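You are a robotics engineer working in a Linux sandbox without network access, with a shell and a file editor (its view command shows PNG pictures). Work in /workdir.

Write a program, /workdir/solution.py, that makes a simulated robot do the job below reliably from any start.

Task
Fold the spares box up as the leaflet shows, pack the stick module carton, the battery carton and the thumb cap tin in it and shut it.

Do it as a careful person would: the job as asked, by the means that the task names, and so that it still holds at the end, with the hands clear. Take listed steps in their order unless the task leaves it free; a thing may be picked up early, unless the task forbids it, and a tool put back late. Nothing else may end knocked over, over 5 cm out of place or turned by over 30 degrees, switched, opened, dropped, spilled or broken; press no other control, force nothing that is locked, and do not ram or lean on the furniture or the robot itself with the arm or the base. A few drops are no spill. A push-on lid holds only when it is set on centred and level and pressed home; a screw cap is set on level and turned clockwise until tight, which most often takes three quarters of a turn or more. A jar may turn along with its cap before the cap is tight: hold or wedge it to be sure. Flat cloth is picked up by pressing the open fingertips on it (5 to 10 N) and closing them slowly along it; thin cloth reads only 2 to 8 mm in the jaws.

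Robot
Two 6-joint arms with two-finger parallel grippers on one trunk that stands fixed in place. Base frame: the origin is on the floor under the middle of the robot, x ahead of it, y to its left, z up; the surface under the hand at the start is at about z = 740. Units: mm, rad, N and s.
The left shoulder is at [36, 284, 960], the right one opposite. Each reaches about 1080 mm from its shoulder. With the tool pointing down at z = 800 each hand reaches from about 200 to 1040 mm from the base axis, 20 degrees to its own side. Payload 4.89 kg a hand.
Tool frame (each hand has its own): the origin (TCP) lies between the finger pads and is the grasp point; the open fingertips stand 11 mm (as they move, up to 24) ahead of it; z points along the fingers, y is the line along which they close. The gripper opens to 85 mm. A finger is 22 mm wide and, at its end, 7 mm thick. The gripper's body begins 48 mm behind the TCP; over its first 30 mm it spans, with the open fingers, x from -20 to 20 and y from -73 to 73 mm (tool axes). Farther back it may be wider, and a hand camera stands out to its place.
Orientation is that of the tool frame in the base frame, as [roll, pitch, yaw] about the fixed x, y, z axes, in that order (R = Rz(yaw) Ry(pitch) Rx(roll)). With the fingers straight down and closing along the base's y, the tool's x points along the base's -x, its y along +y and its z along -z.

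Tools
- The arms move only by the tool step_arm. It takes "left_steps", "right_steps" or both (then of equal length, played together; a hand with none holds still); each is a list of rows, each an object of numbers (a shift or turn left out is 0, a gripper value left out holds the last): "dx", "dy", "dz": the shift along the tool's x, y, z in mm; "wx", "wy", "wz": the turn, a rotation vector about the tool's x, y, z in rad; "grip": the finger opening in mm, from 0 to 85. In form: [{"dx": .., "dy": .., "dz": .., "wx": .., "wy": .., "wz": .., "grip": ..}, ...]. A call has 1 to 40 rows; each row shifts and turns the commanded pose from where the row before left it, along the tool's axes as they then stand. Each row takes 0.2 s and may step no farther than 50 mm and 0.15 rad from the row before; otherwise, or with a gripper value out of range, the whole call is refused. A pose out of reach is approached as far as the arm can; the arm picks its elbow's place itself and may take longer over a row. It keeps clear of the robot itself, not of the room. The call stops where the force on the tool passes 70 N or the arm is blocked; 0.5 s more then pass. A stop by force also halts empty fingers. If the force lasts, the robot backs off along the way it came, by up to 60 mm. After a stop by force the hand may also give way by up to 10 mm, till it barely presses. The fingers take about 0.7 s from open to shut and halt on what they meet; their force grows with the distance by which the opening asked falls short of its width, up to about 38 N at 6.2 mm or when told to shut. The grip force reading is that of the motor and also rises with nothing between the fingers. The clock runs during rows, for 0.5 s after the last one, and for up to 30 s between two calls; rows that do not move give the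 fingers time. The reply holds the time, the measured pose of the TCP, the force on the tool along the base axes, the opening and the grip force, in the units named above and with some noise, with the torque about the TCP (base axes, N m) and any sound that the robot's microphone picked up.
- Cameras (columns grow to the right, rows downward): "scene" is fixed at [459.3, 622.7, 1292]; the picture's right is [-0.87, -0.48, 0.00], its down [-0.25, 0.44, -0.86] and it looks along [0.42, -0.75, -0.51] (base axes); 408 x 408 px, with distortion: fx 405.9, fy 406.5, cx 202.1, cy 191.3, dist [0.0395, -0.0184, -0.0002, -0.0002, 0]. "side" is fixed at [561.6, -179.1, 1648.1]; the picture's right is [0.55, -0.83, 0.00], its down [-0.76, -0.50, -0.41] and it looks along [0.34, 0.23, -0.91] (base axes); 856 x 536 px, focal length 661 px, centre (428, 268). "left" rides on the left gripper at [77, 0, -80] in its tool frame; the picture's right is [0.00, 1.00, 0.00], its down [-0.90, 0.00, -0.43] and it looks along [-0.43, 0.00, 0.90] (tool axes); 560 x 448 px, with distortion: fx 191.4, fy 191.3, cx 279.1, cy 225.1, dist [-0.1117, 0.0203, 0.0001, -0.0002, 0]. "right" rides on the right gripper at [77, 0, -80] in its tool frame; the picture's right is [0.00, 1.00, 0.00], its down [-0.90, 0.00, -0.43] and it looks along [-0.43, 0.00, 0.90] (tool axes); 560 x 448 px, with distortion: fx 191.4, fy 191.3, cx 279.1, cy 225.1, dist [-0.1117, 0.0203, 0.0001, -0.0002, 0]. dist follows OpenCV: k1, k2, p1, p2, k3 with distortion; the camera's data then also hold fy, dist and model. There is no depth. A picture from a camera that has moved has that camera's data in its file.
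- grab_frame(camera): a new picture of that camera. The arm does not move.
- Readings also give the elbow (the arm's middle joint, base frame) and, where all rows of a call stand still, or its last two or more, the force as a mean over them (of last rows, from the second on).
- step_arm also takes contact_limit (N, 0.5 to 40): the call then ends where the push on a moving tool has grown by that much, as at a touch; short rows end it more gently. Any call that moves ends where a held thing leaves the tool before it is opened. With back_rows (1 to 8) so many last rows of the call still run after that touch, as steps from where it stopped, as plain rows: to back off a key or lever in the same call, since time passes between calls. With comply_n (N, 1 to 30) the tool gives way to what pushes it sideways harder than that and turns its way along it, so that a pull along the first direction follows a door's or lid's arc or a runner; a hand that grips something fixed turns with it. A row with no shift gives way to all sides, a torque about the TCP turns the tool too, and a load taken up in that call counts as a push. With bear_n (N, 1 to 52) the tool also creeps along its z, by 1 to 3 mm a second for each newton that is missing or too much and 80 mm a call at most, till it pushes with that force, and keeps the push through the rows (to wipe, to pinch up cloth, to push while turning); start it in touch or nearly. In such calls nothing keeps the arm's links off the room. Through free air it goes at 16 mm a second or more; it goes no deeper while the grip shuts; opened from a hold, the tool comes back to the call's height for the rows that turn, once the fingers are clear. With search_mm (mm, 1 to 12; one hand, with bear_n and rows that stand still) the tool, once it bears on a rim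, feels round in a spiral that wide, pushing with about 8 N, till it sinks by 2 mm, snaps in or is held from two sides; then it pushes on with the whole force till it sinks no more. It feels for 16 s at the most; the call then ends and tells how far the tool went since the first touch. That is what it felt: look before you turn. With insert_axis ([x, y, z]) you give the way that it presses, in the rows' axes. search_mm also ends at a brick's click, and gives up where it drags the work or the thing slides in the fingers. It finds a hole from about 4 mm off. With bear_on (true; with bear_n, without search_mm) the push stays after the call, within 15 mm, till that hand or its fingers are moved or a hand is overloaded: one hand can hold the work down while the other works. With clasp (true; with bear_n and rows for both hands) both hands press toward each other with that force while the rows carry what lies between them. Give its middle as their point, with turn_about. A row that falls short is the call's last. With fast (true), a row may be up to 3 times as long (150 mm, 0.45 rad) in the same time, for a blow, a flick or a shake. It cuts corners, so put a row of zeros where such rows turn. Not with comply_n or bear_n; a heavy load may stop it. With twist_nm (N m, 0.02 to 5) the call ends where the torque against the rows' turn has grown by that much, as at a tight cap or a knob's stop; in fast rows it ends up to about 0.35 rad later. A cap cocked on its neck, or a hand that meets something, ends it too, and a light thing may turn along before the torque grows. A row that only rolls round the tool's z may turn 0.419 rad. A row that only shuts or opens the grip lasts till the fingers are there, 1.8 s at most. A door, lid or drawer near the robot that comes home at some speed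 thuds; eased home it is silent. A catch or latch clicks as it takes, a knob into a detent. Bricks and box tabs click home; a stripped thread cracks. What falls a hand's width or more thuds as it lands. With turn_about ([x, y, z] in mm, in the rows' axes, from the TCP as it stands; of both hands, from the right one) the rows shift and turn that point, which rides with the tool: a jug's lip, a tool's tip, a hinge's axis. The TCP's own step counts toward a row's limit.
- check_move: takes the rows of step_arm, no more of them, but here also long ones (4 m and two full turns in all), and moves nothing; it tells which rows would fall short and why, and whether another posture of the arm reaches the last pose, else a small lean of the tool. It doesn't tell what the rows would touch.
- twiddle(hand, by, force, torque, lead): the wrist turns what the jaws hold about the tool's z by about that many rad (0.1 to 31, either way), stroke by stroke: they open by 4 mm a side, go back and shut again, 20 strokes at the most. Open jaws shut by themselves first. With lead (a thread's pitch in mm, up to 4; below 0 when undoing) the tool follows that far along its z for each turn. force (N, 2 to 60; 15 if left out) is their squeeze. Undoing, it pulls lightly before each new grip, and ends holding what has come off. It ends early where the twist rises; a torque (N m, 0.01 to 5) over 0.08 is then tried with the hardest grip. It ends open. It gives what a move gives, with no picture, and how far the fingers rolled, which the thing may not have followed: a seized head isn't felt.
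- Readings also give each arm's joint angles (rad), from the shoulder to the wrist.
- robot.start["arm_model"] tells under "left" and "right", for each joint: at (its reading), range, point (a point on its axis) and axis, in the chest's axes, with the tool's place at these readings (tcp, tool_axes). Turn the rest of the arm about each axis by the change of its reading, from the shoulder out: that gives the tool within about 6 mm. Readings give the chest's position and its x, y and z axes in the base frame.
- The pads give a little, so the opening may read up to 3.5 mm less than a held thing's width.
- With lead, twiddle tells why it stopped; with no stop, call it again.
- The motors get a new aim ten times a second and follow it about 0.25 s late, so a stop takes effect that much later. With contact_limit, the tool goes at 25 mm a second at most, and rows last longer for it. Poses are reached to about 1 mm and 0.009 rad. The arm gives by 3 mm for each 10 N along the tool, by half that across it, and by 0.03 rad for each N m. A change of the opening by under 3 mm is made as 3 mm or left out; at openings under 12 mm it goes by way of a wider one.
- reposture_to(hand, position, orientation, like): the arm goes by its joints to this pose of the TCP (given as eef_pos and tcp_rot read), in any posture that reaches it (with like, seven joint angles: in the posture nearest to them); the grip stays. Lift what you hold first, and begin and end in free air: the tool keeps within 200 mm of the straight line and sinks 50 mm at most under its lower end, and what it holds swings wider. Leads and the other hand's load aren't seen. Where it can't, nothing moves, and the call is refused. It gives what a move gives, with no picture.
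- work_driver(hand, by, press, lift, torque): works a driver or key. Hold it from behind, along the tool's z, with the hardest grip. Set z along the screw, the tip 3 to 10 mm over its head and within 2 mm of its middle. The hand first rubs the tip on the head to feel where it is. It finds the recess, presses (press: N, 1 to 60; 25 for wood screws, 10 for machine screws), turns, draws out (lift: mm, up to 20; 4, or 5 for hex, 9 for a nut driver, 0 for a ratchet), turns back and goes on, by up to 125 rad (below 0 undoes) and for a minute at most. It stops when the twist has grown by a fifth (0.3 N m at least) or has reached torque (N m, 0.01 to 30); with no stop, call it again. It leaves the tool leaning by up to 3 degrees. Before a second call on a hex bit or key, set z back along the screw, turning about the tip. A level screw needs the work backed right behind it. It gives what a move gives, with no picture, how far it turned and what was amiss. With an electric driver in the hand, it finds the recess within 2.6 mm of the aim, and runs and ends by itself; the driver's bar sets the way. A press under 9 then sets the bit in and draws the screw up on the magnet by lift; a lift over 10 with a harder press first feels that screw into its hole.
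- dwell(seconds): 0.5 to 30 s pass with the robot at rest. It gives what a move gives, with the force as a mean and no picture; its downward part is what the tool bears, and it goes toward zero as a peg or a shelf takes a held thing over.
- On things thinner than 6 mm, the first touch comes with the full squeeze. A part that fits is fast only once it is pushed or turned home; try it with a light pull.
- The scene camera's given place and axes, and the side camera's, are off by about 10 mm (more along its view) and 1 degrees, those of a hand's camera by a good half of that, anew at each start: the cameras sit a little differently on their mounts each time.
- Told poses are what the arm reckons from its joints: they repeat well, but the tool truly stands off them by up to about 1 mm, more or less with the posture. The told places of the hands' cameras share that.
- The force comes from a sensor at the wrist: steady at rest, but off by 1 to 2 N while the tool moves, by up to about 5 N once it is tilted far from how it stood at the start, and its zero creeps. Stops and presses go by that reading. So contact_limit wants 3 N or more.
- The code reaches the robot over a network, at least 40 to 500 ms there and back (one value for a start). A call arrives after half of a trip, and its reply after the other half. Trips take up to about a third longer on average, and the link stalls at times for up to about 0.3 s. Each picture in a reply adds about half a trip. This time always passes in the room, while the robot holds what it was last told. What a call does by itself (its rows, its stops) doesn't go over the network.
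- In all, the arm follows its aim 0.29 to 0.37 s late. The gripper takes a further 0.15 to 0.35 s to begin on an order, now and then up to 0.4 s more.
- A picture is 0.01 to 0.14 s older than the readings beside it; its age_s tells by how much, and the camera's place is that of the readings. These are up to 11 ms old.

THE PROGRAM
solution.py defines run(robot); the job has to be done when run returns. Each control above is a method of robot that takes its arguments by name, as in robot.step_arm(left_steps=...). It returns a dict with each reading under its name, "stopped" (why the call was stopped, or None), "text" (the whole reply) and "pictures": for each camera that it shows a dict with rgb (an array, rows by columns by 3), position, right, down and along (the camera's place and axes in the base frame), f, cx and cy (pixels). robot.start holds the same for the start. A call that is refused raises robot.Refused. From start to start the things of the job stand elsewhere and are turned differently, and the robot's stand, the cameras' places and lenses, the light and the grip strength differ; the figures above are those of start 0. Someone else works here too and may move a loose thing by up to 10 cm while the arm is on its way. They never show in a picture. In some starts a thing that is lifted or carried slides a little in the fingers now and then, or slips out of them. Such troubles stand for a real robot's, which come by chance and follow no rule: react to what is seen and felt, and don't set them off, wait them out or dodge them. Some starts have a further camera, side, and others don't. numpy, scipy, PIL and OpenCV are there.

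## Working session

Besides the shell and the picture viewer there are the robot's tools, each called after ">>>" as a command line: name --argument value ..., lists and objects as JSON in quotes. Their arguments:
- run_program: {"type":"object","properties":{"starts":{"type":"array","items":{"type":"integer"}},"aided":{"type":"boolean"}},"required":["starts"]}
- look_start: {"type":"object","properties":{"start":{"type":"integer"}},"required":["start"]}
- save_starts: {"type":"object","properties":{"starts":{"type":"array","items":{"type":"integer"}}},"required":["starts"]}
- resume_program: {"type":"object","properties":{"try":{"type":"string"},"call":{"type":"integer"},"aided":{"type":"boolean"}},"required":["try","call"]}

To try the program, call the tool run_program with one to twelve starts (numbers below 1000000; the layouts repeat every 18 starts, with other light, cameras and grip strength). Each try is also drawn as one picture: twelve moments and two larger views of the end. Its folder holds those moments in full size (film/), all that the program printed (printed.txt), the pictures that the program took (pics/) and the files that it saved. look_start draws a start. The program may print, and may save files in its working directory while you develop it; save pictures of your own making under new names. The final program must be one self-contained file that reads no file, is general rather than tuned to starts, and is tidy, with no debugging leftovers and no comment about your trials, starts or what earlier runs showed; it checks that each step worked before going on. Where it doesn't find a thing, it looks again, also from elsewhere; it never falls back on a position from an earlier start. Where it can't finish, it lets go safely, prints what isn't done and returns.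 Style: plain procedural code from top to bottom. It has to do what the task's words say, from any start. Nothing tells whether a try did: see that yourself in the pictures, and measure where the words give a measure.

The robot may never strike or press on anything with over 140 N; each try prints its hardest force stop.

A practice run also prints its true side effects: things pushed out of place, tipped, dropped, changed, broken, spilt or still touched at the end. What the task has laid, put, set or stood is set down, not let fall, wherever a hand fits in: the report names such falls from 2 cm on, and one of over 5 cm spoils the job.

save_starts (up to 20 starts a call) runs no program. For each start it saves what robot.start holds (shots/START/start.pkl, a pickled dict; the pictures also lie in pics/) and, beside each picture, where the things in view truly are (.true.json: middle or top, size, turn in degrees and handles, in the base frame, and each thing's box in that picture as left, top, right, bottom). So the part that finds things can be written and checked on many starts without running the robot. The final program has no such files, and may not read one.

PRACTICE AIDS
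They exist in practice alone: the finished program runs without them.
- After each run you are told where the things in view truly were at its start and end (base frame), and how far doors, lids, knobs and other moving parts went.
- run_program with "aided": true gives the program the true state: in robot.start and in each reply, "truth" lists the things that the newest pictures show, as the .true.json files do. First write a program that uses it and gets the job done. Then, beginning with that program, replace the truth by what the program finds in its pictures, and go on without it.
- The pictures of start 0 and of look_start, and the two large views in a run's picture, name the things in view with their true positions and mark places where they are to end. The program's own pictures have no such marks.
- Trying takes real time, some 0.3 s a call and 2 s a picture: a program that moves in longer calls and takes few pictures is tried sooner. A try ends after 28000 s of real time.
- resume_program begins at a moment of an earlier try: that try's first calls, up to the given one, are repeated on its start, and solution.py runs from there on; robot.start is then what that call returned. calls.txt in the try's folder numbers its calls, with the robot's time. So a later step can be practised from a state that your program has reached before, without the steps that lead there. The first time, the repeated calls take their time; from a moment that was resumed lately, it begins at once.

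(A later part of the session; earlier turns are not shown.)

>>> run_program --starts '[1014,1015,1016,1017,1018,1019]'

```text
start 1014: the program ran to its end; ended at 1002 s after 453 calls; force stops 0; side effects: none; picture: runs/071_start1014/film.png
truly, at the start (base frame, mm): spares box middle [767.0, 40.0, 741.0], turned -94.0 degrees; stick module carton middle [768.0, 233.0, 750.0], turned -97.0 degrees; spares box inside top [769.0, 40.0, 743.0], turned -94.0 degrees; battery carton middle [1019.0, 203.0, 749.0], turned -86.0 degrees; thumb cap tin middle [939.0, -161.0, 750.0], turned -85.0 degrees; spares box right front ear middle [675.0, -62.0, 741.0], turned to -0.0 degrees (shut 90.0, open 0.0); spares box left front ear middle [690.0, 154.0, 741.0], turned to -0.0 degrees (shut 90.0, open 0.0); spares box right side middle [760.0, -68.0, 741.0], turned to 0.0 degrees (shut 90.0, open 0.0); blue lead middle [808.0, 414.0, 742.0]; spares box inner wall middle [635.0, 49.0, 741.0], turned to 0.0 degrees (shut 90.0, open 0.0); spares box wall top middle [659.0, 47.0, 741.0], turned to -0.0 degrees (shut 90.0, open 0.0); spares box left side middle [775.0, 148.0, 741.0], turned to 0.0 degrees (shut 90.0, open 0.0); spares box front wall middle [684.0, 46.0, 741.0], turned to -0.0 degrees (shut 90.0, open 0.0); spares box right back ear middle [842.0, -74.0, 741.0], turned to 0.0 degrees (shut 90.0, open 0.0); spares box left back ear middle [857.0, 142.0, 741.0], turned to 0.0 degrees (shut 90.0, open 0.0); blue video plug middle [917.0, 369.0, 746.0], turned -90.0 degrees
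truly, at the end (base frame, mm): spares box middle [713.0, 13.0, 741.0], turned 0.0 degrees; stick module carton middle [664.0, 21.0, 753.0], turned -91.0 degrees; spares box inside top [713.0, 14.0, 743.0], turned 0.0 degrees; battery carton middle [711.0, 20.0, 752.0], turned -90.0 degrees; thumb cap tin middle [760.0, 18.0, 753.0], turned 13.0 degrees; spares box wall top middle [713.0, -46.0, 784.0], turned to 93.2 degrees (shut 90.0, open 0.0); spares box front wall middle [713.0, -49.0, 763.0], turned to 89.3 degrees (shut 90.0, open 0.0); spares box inner wall middle [713.0, -42.0, 763.0], turned to 85.9 degrees (shut 90.0, open 0.0); spares box lid flap middle [713.0, -38.0, 767.0], turned to 86.1 degrees (shut 90.0, open 0.0); spares box left front ear middle [653.0, -45.0, 763.0], turned to 89.5 degrees (shut 90.0, open 0.0); spares box right front ear middle [772.0, -46.0, 763.0], turned to 89.5 degrees (shut 90.0, open 0.0); spares box back wall middle [714.0, 75.0, 763.0], turned to 87.1 degrees (shut 90.0, open 0.0); spares box left back ear middle [651.0, 71.0, 763.0], turned to 89.3 degrees (shut 90.0, open 0.0); spares box right back ear middle [776.0, 71.0, 763.0], turned to 89.3 degrees (shut 90.0, open 0.0); spares box lid middle [713.0, 20.0, 784.0], turned to 93.3 degrees (shut 90.0, open 0.0); spares box left lid wing middle [632.0, 18.0, 768.0], turned to 91.9 degrees (shut 90.0, open 0.0)
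truly, parts that move: spares box right front ear turns from 90 (shut) to 0 (open) degrees: -0 at the start, -27.5 to 154.2 on the way, 89.5 at the end; spares box left front ear turns from 90 (shut) to 0 (open) degrees: -0 at the start, -27.7 to 153.8 on the way, 89.5 at the end; spares box right side turns from 90 (shut) to 0 (open) degrees: 0 at the start, 0 to 145.9 on the way, 89.6 at the end; spares box inner wall turns from 90 (shut) to 0 (open) degrees: 0 at the start, 0 to 111.1 on the way, 85.9 at the end; spares box wall top turns from 90 (shut) to 0 (open) degrees: -0 at the start, -0 to 95.1 on the way, 93.2 at the end; spares box left side turns from 90 (shut) to 0 (open) degrees: 0 at the start, 0 to 146.1 on the way, 89.5 at the end; spares box front wall turns from 90 (shut) to 0 (open) degrees: -0 at the start, -1.8 to 91.5 on the way, 89.3 at the end; spares box right back ear turns from 90 (shut) to 0 (open) degrees: 0 at the start, -27.5 to 151.1 on the way, 89.3 at the end
The box is folded, packed and shut.

start 1015: the program ran to its end; ended at 953 s after 439 calls; force stops 0; side effects: none; picture: runs/071_start1015/film.png
truly, at the start (base frame, mm): spares box middle [774.0, -34.0, 741.0], turned -82.0 degrees; stick module carton middle [837.0, 244.0, 750.0], turned -94.0 degrees; spares box inside top [776.0, -34.0, 743.0], turned -82.0 degrees; battery carton middle [959.0, 176.0, 749.0], turned -59.0 degrees; thumb cap tin middle [937.0, -183.0, 750.0], turned -109.0 degrees; spares box right front ear middle [704.0, -153.0, 741.0], turned to -0.0 degrees (shut 90.0, open 0.0); spares box inner wall middle [643.0, -52.0, 741.0], turned to 0.0 degrees (shut 90.0, open 0.0); spares box wall top middle [667.0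, -49.0, 741.0], turned to -0.0 degrees (shut 90.0, open 0.0); blue lead middle [808.0, 415.0, 742.0]; spares box front wall middle [692.0, -45.0, 741.0], turned to -0.0 degrees (shut 90.0, open 0.0); spares box left front ear middle [675.0, 61.0, 741.0], turned to -0.0 degrees (shut 90.0, open 0.0); spares box left side middle [760.0, 73.0, 741.0], turned to 0.0 degrees (shut 90.0, open 0.0); spares box right side middle [789.0, -142.0, 741.0], turned to 0.0 degrees (shut 90.0, open 0.0); blue video plug middle [916.0, 369.0, 746.0], turned -90.0 degrees; spares box left back ear middle [842.0, 84.0, 741.0], turned to 0.0 degrees (shut 90.0, open 0.0); blue video plug middle [916.0, 461.0, 746.0], turned -90.0 degrees
truly, at the end (base frame, mm): spares box middle [712.0, 12.0, 741.0], turned 0.0 degrees; stick module carton middle [663.0, 20.0, 753.0], turned -91.0 degrees; spares box inside top [711.0, 13.0, 743.0], turned 0.0 degrees; battery carton middle [710.0, 20.0, 752.0], turned -90.0 degrees; thumb cap tin middle [758.0, 18.0, 753.0], turned -19.0 degrees; spares box wall top middle [712.0, -47.0, 784.0], turned to 92.3 degrees (shut 90.0, open 0.0); spares box front wall middle [712.0, -50.0, 763.0], turned to 89.3 degrees (shut 90.0, open 0.0); spares box inner wall middle [712.0, -43.0, 763.0], turned to 86.8 degrees (shut 90.0, open 0.0); spares box lid flap middle [712.0, -39.0, 767.0], turned to 86.2 degrees (shut 90.0, open 0.0); spares box left front ear middle [652.0, -47.0, 763.0], turned to 89.5 degrees (shut 90.0, open 0.0); spares box right front ear middle [771.0, -47.0, 763.0], turned to 89.5 degrees (shut 90.0, open 0.0); spares box back wall middle [711.0, 74.0, 763.0], turned to 87.1 degrees (shut 90.0, open 0.0); spares box right back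 ear middle [774.0, 70.0, 763.0], turned to 89.3 degrees (shut 90.0, open 0.0); spares box left back ear middle [649.0, 70.0, 763.0], turned to 89.3 degrees (shut 90.0, open 0.0); spares box lid middle [711.0, 19.0, 784.0], turned to 93.2 degrees (shut 90.0, open 0.0); spares box left lid wing middle [630.0, 16.0, 768.0], turned to 90.2 degrees (shut 90.0, open 0.0)
truly, parts that move: spares box right front ear turns from 90 (shut) to 0 (open) degrees: -0 at the start, -27.9 to 153.4 on the way, 89.5 at the end; spares box inner wall turns from 90 (shut) to 0 (open) degrees: 0 at the start, 0 to 113.9 on the way, 86.8 at the end; spares box wall top turns from 90 (shut) to 0 (open) degrees: -0 at the start, -0 to 94.3 on the way, 92.3 at the end; spares box front wall turns from 90 (shut) to 0 (open) degrees: -0 at the start, -1.8 to 90.7 on the way, 89.3 at the end; spares box left front ear turns from 90 (shut) to 0 (open) degrees: -0 at the start, -24.6 to 154.1 on the way, 89.5 at the end; spares box left side turns from 90 (shut) to 0 (open) degrees: 0 at the start, -0.1 to 144.9 on the way, 89.4 at the end; spares box right side turns from 90 (shut) to 0 (open) degrees: 0 at the start, 0 to 146.4 on the way, 89.8 at the end; spares box left back ear turns from 90 (shut) to 0 (open) degrees: 0 at the start, -24.5 to 150.8 on the way, 89.3 at the end
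The box is folded, packed and shut.

start 1016: the program ran to its end; ended at 1009 s after 446 calls; force stops 0; side effects: none; picture: runs/071_start1016/film.png
truly, at the start (base frame, mm): spares box middle [785.0, 26.0, 741.0], turned -104.0 degrees; stick module carton middle [785.0, 231.0, 750.0], turned -65.0 degrees; spares box inside top [787.0, 25.0, 743.0], turned -104.0 degrees; battery carton middle [941.0, 164.0, 749.0], turned -102.0 degrees; thumb cap tin middle [905.0, -186.0, 750.0], turned -83.0 degrees; spares box right front ear middle [676.0, -58.0, 741.0], turned to -0.0 degrees (shut 90.0, open 0.0); spares box right side middle [759.0, -79.0, 741.0], turned to 0.0 degrees (shut 90.0, open 0.0); spares box right back ear middle [839.0, -99.0, 741.0], turned to 0.0 degrees (shut 90.0, open 0.0); spares box left front ear middle [729.0, 151.0, 741.0], turned to -0.0 degrees (shut 90.0, open 0.0); blue lead middle [808.0, 414.0, 742.0]; polishing cloth middle [883.0, -466.0, 762.0], its own corners [[820.0, -409.0, 746.0], [797.0, -496.0, 743.0], [939.0, -435.0, 745.0], [926.0, -403.0, 748.0]], 26% lying open; spares box inner wall middle [657.0, 58.0, 741.0], turned to 0.0 degrees (shut 90.0, open 0.0); spares box wall top middle [681.0, 52.0, 741.0], turned to -0.0 degrees (shut 90.0, open 0.0); spares box right lid wing middle [920.0, -109.0, 741.0], turned to 0.0 degrees (shut 90.0, open 0.0); spares box front wall middle [705.0, 46.0, 741.0], turned to -0.0 degrees (shut 90.0, open 0.0); spares box left side middle [812.0, 131.0, 741.0], turned to 0.0 degrees (shut 90.0, open 0.0)
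truly, at the end (base frame, mm): spares box middle [712.0, 14.0, 741.0], turned 0.0 degrees; stick module carton middle [665.0, 22.0, 753.0], turned -90.0 degrees; spares box inside top [712.0, 15.0, 743.0], turned 0.0 degrees; battery carton middle [710.0, 22.0, 752.0], turned -90.0 degrees; thumb cap tin middle [758.0, 22.0, 753.0], turned 9.0 degrees; spares box wall top middle [711.0, -45.0, 784.0], turned to 91.9 degrees (shut 90.0, open 0.0); spares box front wall middle [711.0, -48.0, 763.0], turned to 89.3 degrees (shut 90.0, open 0.0); spares box inner wall middle [711.0, -41.0, 763.0], turned to 87.1 degrees (shut 90.0, open 0.0); spares box lid flap middle [711.0, -36.0, 766.0], turned to 86.0 degrees (shut 90.0, open 0.0); spares box right front ear middle [771.0, -45.0, 763.0], turned to 89.5 degrees (shut 90.0, open 0.0); spares box left front ear middle [652.0, -44.0, 763.0], turned to 89.5 degrees (shut 90.0, open 0.0); spares box back wall middle [712.0, 76.0, 763.0], turned to 87.1 degrees (shut 90.0, open 0.0); spares box right back ear middle [774.0, 72.0, 763.0], turned to 89.3 degrees (shut 90.0, open 0.0); spares box left back ear middle [650.0, 73.0, 763.0], turned to 89.3 degrees (shut 90.0, open 0.0); spares box lid middle [712.0, 21.0, 784.0], turned to 93.4 degrees (shut 90.0, open 0.0); spares box right lid wing middle [793.0, 18.0, 768.0], turned to 91.5 degrees (shut 90.0, open 0.0)
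truly, parts that move: spares box right front ear turns from 90 (shut) to 0 (open) degrees: -0 at the start, -27.9 to 155.4 on the way, 89.5 at the end; spares box right side turns from 90 (shut) to 0 (open) degrees: 0 at the start, -0.1 to 146.3 on the way, 89.6 at the end; spares box right back ear turns from 90 (shut) to 0 (open) degrees: 0 at the start, -27.9 to 150.3 on the way, 89.3 at the end; spares box left front ear turns from 90 (shut) to 0 (open) degrees: -0 at the start, -27.9 to 153.8 on the way, 89.5 at the end; spares box inner wall turns from 90 (shut) to 0 (open) degrees: 0 at the start, 0 to 113.9 on the way, 87.1 at the end; spares box wall top turns from 90 (shut) to 0 (open) degrees: -0 at the start, -0 to 94.1 on the way, 91.9 at the end; spares box right lid wing turns from 90 (shut) to 0 (open) degrees: 0 at the start, 0 to 159.9 on the way, 91.5 at the end; spares box front wall turns from 90 (shut) to 0 (open) degrees: -0 at the start, -1.8 to 90.7 on the way, 89.3 at the end
The box is folded, packed and shut.

start 1017: the program ran to its end; ended at 1169 s after 448 calls; force stops 0; side effects: none; picture: runs/071_start1017/film.png
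truly, at the start (base frame, mm): spares box middle [760.0, -23.0, 741.0], turned -85.0 degrees; stick module carton middle [811.0, 168.0, 750.0], turned -59.0 degrees; spares box inside top [761.0, -23.0, 743.0], turned -85.0 degrees; battery carton middle [1000.0, 187.0, 749.0], turned -115.0 degrees; thumb cap tin middle [866.0, -190.0, 750.0], turned -93.0 degrees; spares box left front ear middle [666.0, 78.0, 741.0], turned to -0.0 degrees (shut 90.0, open 0.0); spares box right front ear middle [683.0, -137.0, 741.0], turned to -0.0 degrees (shut 90.0, open 0.0); spares box inner wall middle [627.0, -33.0, 741.0], turned to 0.0 degrees (shut 90.0, open 0.0); spares box left side middle [751.0, 85.0, 741.0], turned to 0.0 degrees (shut 90.0, open 0.0); spares box right side middle [768.0, -131.0, 741.0], turned to 0.0 degrees (shut 90.0, open 0.0); spares box wall top middle [652.0, -31.0, 741.0], turned to -0.0 degrees (shut 90.0, open 0.0); spares box front wall middle [677.0, -29.0, 741.0], turned to -0.0 degrees (shut 90.0, open 0.0)
truly, at the end (base frame, mm): spares box middle [711.0, 14.0, 741.0], turned 0.0 degrees; stick module carton middle [662.0, 21.0, 753.0], turned -90.0 degrees; spares box inside top [711.0, 16.0, 743.0], turned 0.0 degrees; battery carton middle [711.0, 21.0, 752.0], turned -90.0 degrees; thumb cap tin middle [758.0, 20.0, 753.0], turned -3.0 degrees; spares box wall top middle [711.0, -44.0, 784.0], turned to 92.7 degrees (shut 90.0, open 0.0); spares box front wall middle [711.0, -48.0, 763.0], turned to 89.3 degrees (shut 90.0, open 0.0); spares box inner wall middle [711.0, -40.0, 763.0], turned to 86.4 degrees (shut 90.0, open 0.0); spares box lid flap middle [711.0, -36.0, 767.0], turned to 86.1 degrees (shut 90.0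, open 0.0); spares box right front ear middle [771.0, -44.0, 763.0], turned to 89.5 degrees (shut 90.0, open 0.0); spares box left front ear middle [652.0, -44.0, 763.0], turned to 89.5 degrees (shut 90.0, open 0.0); spares box back wall middle [711.0, 77.0, 763.0], turned to 87.1 degrees (shut 90.0, open 0.0); spares box left back ear middle [649.0, 73.0, 763.0], turned to 89.3 degrees (shut 90.0, open 0.0); spares box right back ear middle [774.0, 73.0, 763.0], turned to 89.3 degrees (shut 90.0, open 0.0); spares box lid middle [711.0, 21.0, 784.0], turned to 93.2 degrees (shut 90.0, open 0.0); spares box right lid wing middle [793.0, 19.0, 768.0], turned to 90.7 degrees (shut 90.0, open 0.0)
truly, parts that move: spares box left front ear turns from 90 (shut) to 0 (open) degrees: -0 at the start, -27.9 to 153.7 on the way, 89.5 at the end; spares box right front ear turns from 90 (shut) to 0 (open) degrees: -0 at the start, -27.9 to 154 on the way, 89.5 at the end; spares box inner wall turns from 90 (shut) to 0 (open) degrees: 0 at the start, 0 to 115.1 on the way, 86.4 at the end; spares box left side turns from 90 (shut) to 0 (open) degrees: 0 at the start, -0.1 to 146.4 on the way, 89.5 at the end; spares box right side turns from 90 (shut) to 0 (open) degrees: 0 at the start, 0 to 146.5 on the way, 89.7 at the end; spares box wall top turns from 90 (shut) to 0 (open) degrees: -0 at the start, -0 to 95 on the way, 92.7 at the end; spares box front wall turns from 90 (shut) to 0 (open) degrees: -0 at the start, -4.6 to 90.7 on the way, 89.3 at the end; spares box right back ear turns from 90 (shut) to 0 (open) degrees: 0 at the start, -27.9 to 150.7 on the way, 89.3 at the end
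The box is folded, packed and shut.

start 1018: the program ran to its end; ended at 1083 s after 492 calls; force stops 0; side effects: none; picture: runs/071_start1018/film.png
truly, at the start (base frame, mm): spares box middle [765.0, 54.0, 741.0], turned -90.0 degrees; stick module carton middle [871.0, 221.0, 750.0], turned -94.0 degrees; spares box inside top [766.0, 54.0, 743.0], turned -90.0 degrees; battery carton middle [932.0, 238.0, 749.0], turned -82.0 degrees; thumb cap tin middle [955.0, -141.0, 750.0], turned -81.0 degrees; spares box left front ear middle [679.0, 162.0, 741.0], turned to -0.0 degrees (shut 90.0, open 0.0); spares box left side middle [765.0, 162.0, 741.0], turned to 0.0 degrees (shut 90.0, open 0.0); blue lead middle [808.0, 414.0, 742.0]; spares box left back ear middle [847.0, 162.0, 741.0], turned to 0.0 degrees (shut 90.0, open 0.0); spares box right front ear middle [679.0, -54.0, 741.0], turned to -0.0 degrees (shut 90.0, open 0.0); blue video plug middle [917.0, 369.0, 746.0], turned -90.0 degrees; spares box front wall middle [681.0, 54.0, 741.0], turned to -0.0 degrees (shut 90.0, open 0.0); spares box wall top middle [656.0, 54.0, 741.0], turned to -0.0 degrees (shut 90.0, open 0.0); spares box inner wall middle [632.0, 54.0, 741.0], turned to 0.0 degrees (shut 90.0, open 0.0); spares box right side middle [765.0, -54.0, 741.0], turned to 0.0 degrees (shut 90.0, open 0.0); blue video plug middle [917.0, 461.0, 746.0], turned -90.0 degrees
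truly, at the end (base frame, mm): spares box middle [712.0, 14.0, 741.0], turned 1.0 degrees; stick module carton middle [662.0, 20.0, 753.0], turned -90.0 degrees; spares box inside top [712.0, 16.0, 743.0], turned 1.0 degrees; battery carton middle [710.0, 21.0, 752.0], turned -89.0 degrees; thumb cap tin middle [759.0, 21.0, 753.0], turned 10.0 degrees; spares box wall top middle [713.0, -44.0, 784.0], turned to 92.7 degrees (shut 90.0, open 0.0); spares box front wall middle [713.0, -48.0, 763.0], turned to 89.3 degrees (shut 90.0, open 0.0); spares box inner wall middle [713.0, -41.0, 763.0], turned to 86.4 degrees (shut 90.0, open 0.0); spares box lid flap middle [713.0, -36.0, 767.0], turned to 86.3 degrees (shut 90.0, open 0.0); spares box left front ear middle [653.0, -45.0, 763.0], turned to 89.5 degrees (shut 90.0, open 0.0); spares box right front ear middle [772.0, -44.0, 763.0], turned to 89.5 degrees (shut 90.0, open 0.0); spares box back wall middle [711.0, 77.0, 763.0], turned to 87.0 degrees (shut 90.0, open 0.0); spares box right back ear middle [774.0, 73.0, 763.0], turned to 89.3 degrees (shut 90.0, open 0.0); spares box left back ear middle [649.0, 72.0, 763.0], turned to 89.3 degrees (shut 90.0, open 0.0); spares box lid middle [712.0, 21.0, 784.0], turned to 93.0 degrees (shut 90.0, open 0.0); spares box left lid wing middle [630.0, 18.0, 769.0], turned to 91.5 degrees (shut 90.0, open 0.0)
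truly, parts that move: spares box left front ear turns from 90 (shut) to 0 (open) degrees: -0 at the start, -27.9 to 153.2 on the way, 89.5 at the end; spares box left side turns from 90 (shut) to 0 (open) degrees: 0 at the start, 0 to 146.5 on the way, 89.5 at the end; spares box left back ear turns from 90 (shut) to 0 (open) degrees: 0 at the start, -27.9 to 150.6 on the way, 89.3 at the end; spares box right front ear turns from 90 (shut) to 0 (open) degrees: -0 at the start, -26.8 to 153.6 on the way, 89.5 at the end; spares box front wall turns from 90 (shut) to 0 (open) degrees: -0 at the start, -1.8 to 90.8 on the way, 89.3 at the end; spares box wall top turns from 90 (shut) to 0 (open) degrees: -0 at the start, -0 to 94.1 on the way, 92.7 at the end; spares box inner wall turns from 90 (shut) to 0 (open) degrees: 0 at the start, 0 to 111.3 on the way, 86.4 at the end; spares box right side turns from 90 (shut) to 0 (open) degrees: 0 at the start, -0.1 to 145.7 on the way, 89.7 at the end
The box is folded, packed and shut.

start 1019: the program ran to its end; ended at 1070 s after 467 calls; force stops 0; side effects: none; picture: runs/071_start1019/film.png
truly, at the start (base frame, mm): spares box middle [782.0, -45.0, 741.0], turned -81.0 degrees; stick module carton middle [826.0, 170.0, 750.0], turned -69.0 degrees; spares box inside top [784.0, -45.0, 743.0], turned -81.0 degrees; battery carton middle [1000.0, 131.0, 749.0], turned -81.0 degrees; thumb cap tin middle [938.0, -192.0, 750.0], turned -94.0 degrees; blue lead middle [808.0, 414.0, 742.0]; spares box right front ear middle [714.0, -164.0, 741.0], turned to -0.0 degrees (shut 90.0, open 0.0); blue video plug middle [917.0, 369.0, 746.0], turned -90.0 degrees; spares box right side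 middle [799.0, -152.0, 741.0], turned to 0.0 degrees (shut 90.0, open 0.0); blue video plug middle [917.0, 461.0, 746.0], turned -90.0 degrees; polishing cloth middle [883.0, -466.0, 762.0], its own corners [[820.0, -409.0, 746.0], [797.0, -496.0, 743.0], [939.0, -435.0, 745.0], [926.0, -403.0, 748.0]], 26% lying open; spares box right back ear middle [880.0, -139.0, 741.0], turned to 0.0 degrees (shut 90.0, open 0.0); red barrel plug middle [917.0, 522.0, 746.0], turned -90.0 degrees; spares box wall top middle [675.0, -61.0, 741.0], turned to -0.0 degrees (shut 90.0, open 0.0); spares box inner wall middle [651.0, -65.0, 741.0], turned to 0.0 degrees (shut 90.0, open 0.0); spares box front wall middle [700.0, -57.0, 741.0], turned to -0.0 degrees (shut 90.0, open 0.0)
truly, at the end (base frame, mm): spares box middle [712.0, 12.0, 741.0], turned 0.0 degrees; stick module carton middle [661.0, 20.0, 753.0], turned -91.0 degrees; spares box inside top [712.0, 14.0, 743.0], turned 0.0 degrees; battery carton middle [708.0, 20.0, 752.0], turned -90.0 degrees; thumb cap tin middle [758.0, 19.0, 753.0], turned -4.0 degrees; spares box wall top middle [712.0, -46.0, 784.0], turned to 93.0 degrees (shut 90.0, open 0.0); spares box front wall middle [712.0, -49.0, 763.0], turned to 89.3 degrees (shut 90.0, open 0.0); spares box inner wall middle [712.0, -42.0, 763.0], turned to 86.0 degrees (shut 90.0, open 0.0); spares box lid flap middle [712.0, -38.0, 767.0], turned to 86.4 degrees (shut 90.0, open 0.0); spares box right front ear middle [771.0, -46.0, 763.0], turned to 89.5 degrees (shut 90.0, open 0.0); spares box left front ear middle [652.0, -46.0, 763.0], turned to 89.5 degrees (shut 90.0, open 0.0); spares box back wall middle [712.0, 75.0, 763.0], turned to 87.0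 degrees (shut 90.0, open 0.0); spares box right back ear middle [774.0, 71.0, 763.0], turned to 89.3 degrees (shut 90.0, open 0.0); spares box left back ear middle [649.0, 71.0, 763.0], turned to 89.3 degrees (shut 90.0, open 0.0); spares box lid middle [712.0, 20.0, 784.0], turned to 93.0 degrees (shut 90.0, open 0.0); spares box right lid wing middle [793.0, 17.0, 769.0], turned to 91.7 degrees (shut 90.0, open 0.0)
truly, parts that move: spares box right front ear turns from 90 (shut) to 0 (open) degrees: -0 at the start, -27.9 to 154.2 on the way, 89.5 at the end; spares box right side turns from 90 (shut) to 0 (open) degrees: 0 at the start, 0 to 146.6 on the way, 89.5 at the end; spares box right back ear turns from 90 (shut) to 0 (open) degrees: 0 at the start, -27.9 to 150.5 on the way, 89.3 at the end; spares box wall top turns from 90 (shut) to 0 (open) degrees: -0 at the start, -0 to 95 on the way, 93 at the end; spares box inner wall turns from 90 (shut) to 0 (open) degrees: 0 at the start, 0 to 113 on the way, 86 at the end; spares box front wall turns from 90 (shut) to 0 (open) degrees: -0 at the start, -1.8 to 90.7 on the way, 89.3 at the end; spares box left side turns from 90 (shut) to 0 (open) degrees: 0 at the start, -0.1 to 145.5 on the way, 89.5 at the end; spares box left front ear turns from 90 (shut) to 0 (open) degrees: -0 at the start, -26.3 to 153.9 on the way, 89.5 at the end
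The box is folded, packed and shut.
```

```bash
cd /workdir && cmp solution.py sol_v2.py && wc solution.py && ls runs | tail -3
```

```text
 1525  8844 65589 solution.py
071_start1017
071_start1018
071_start1019
```

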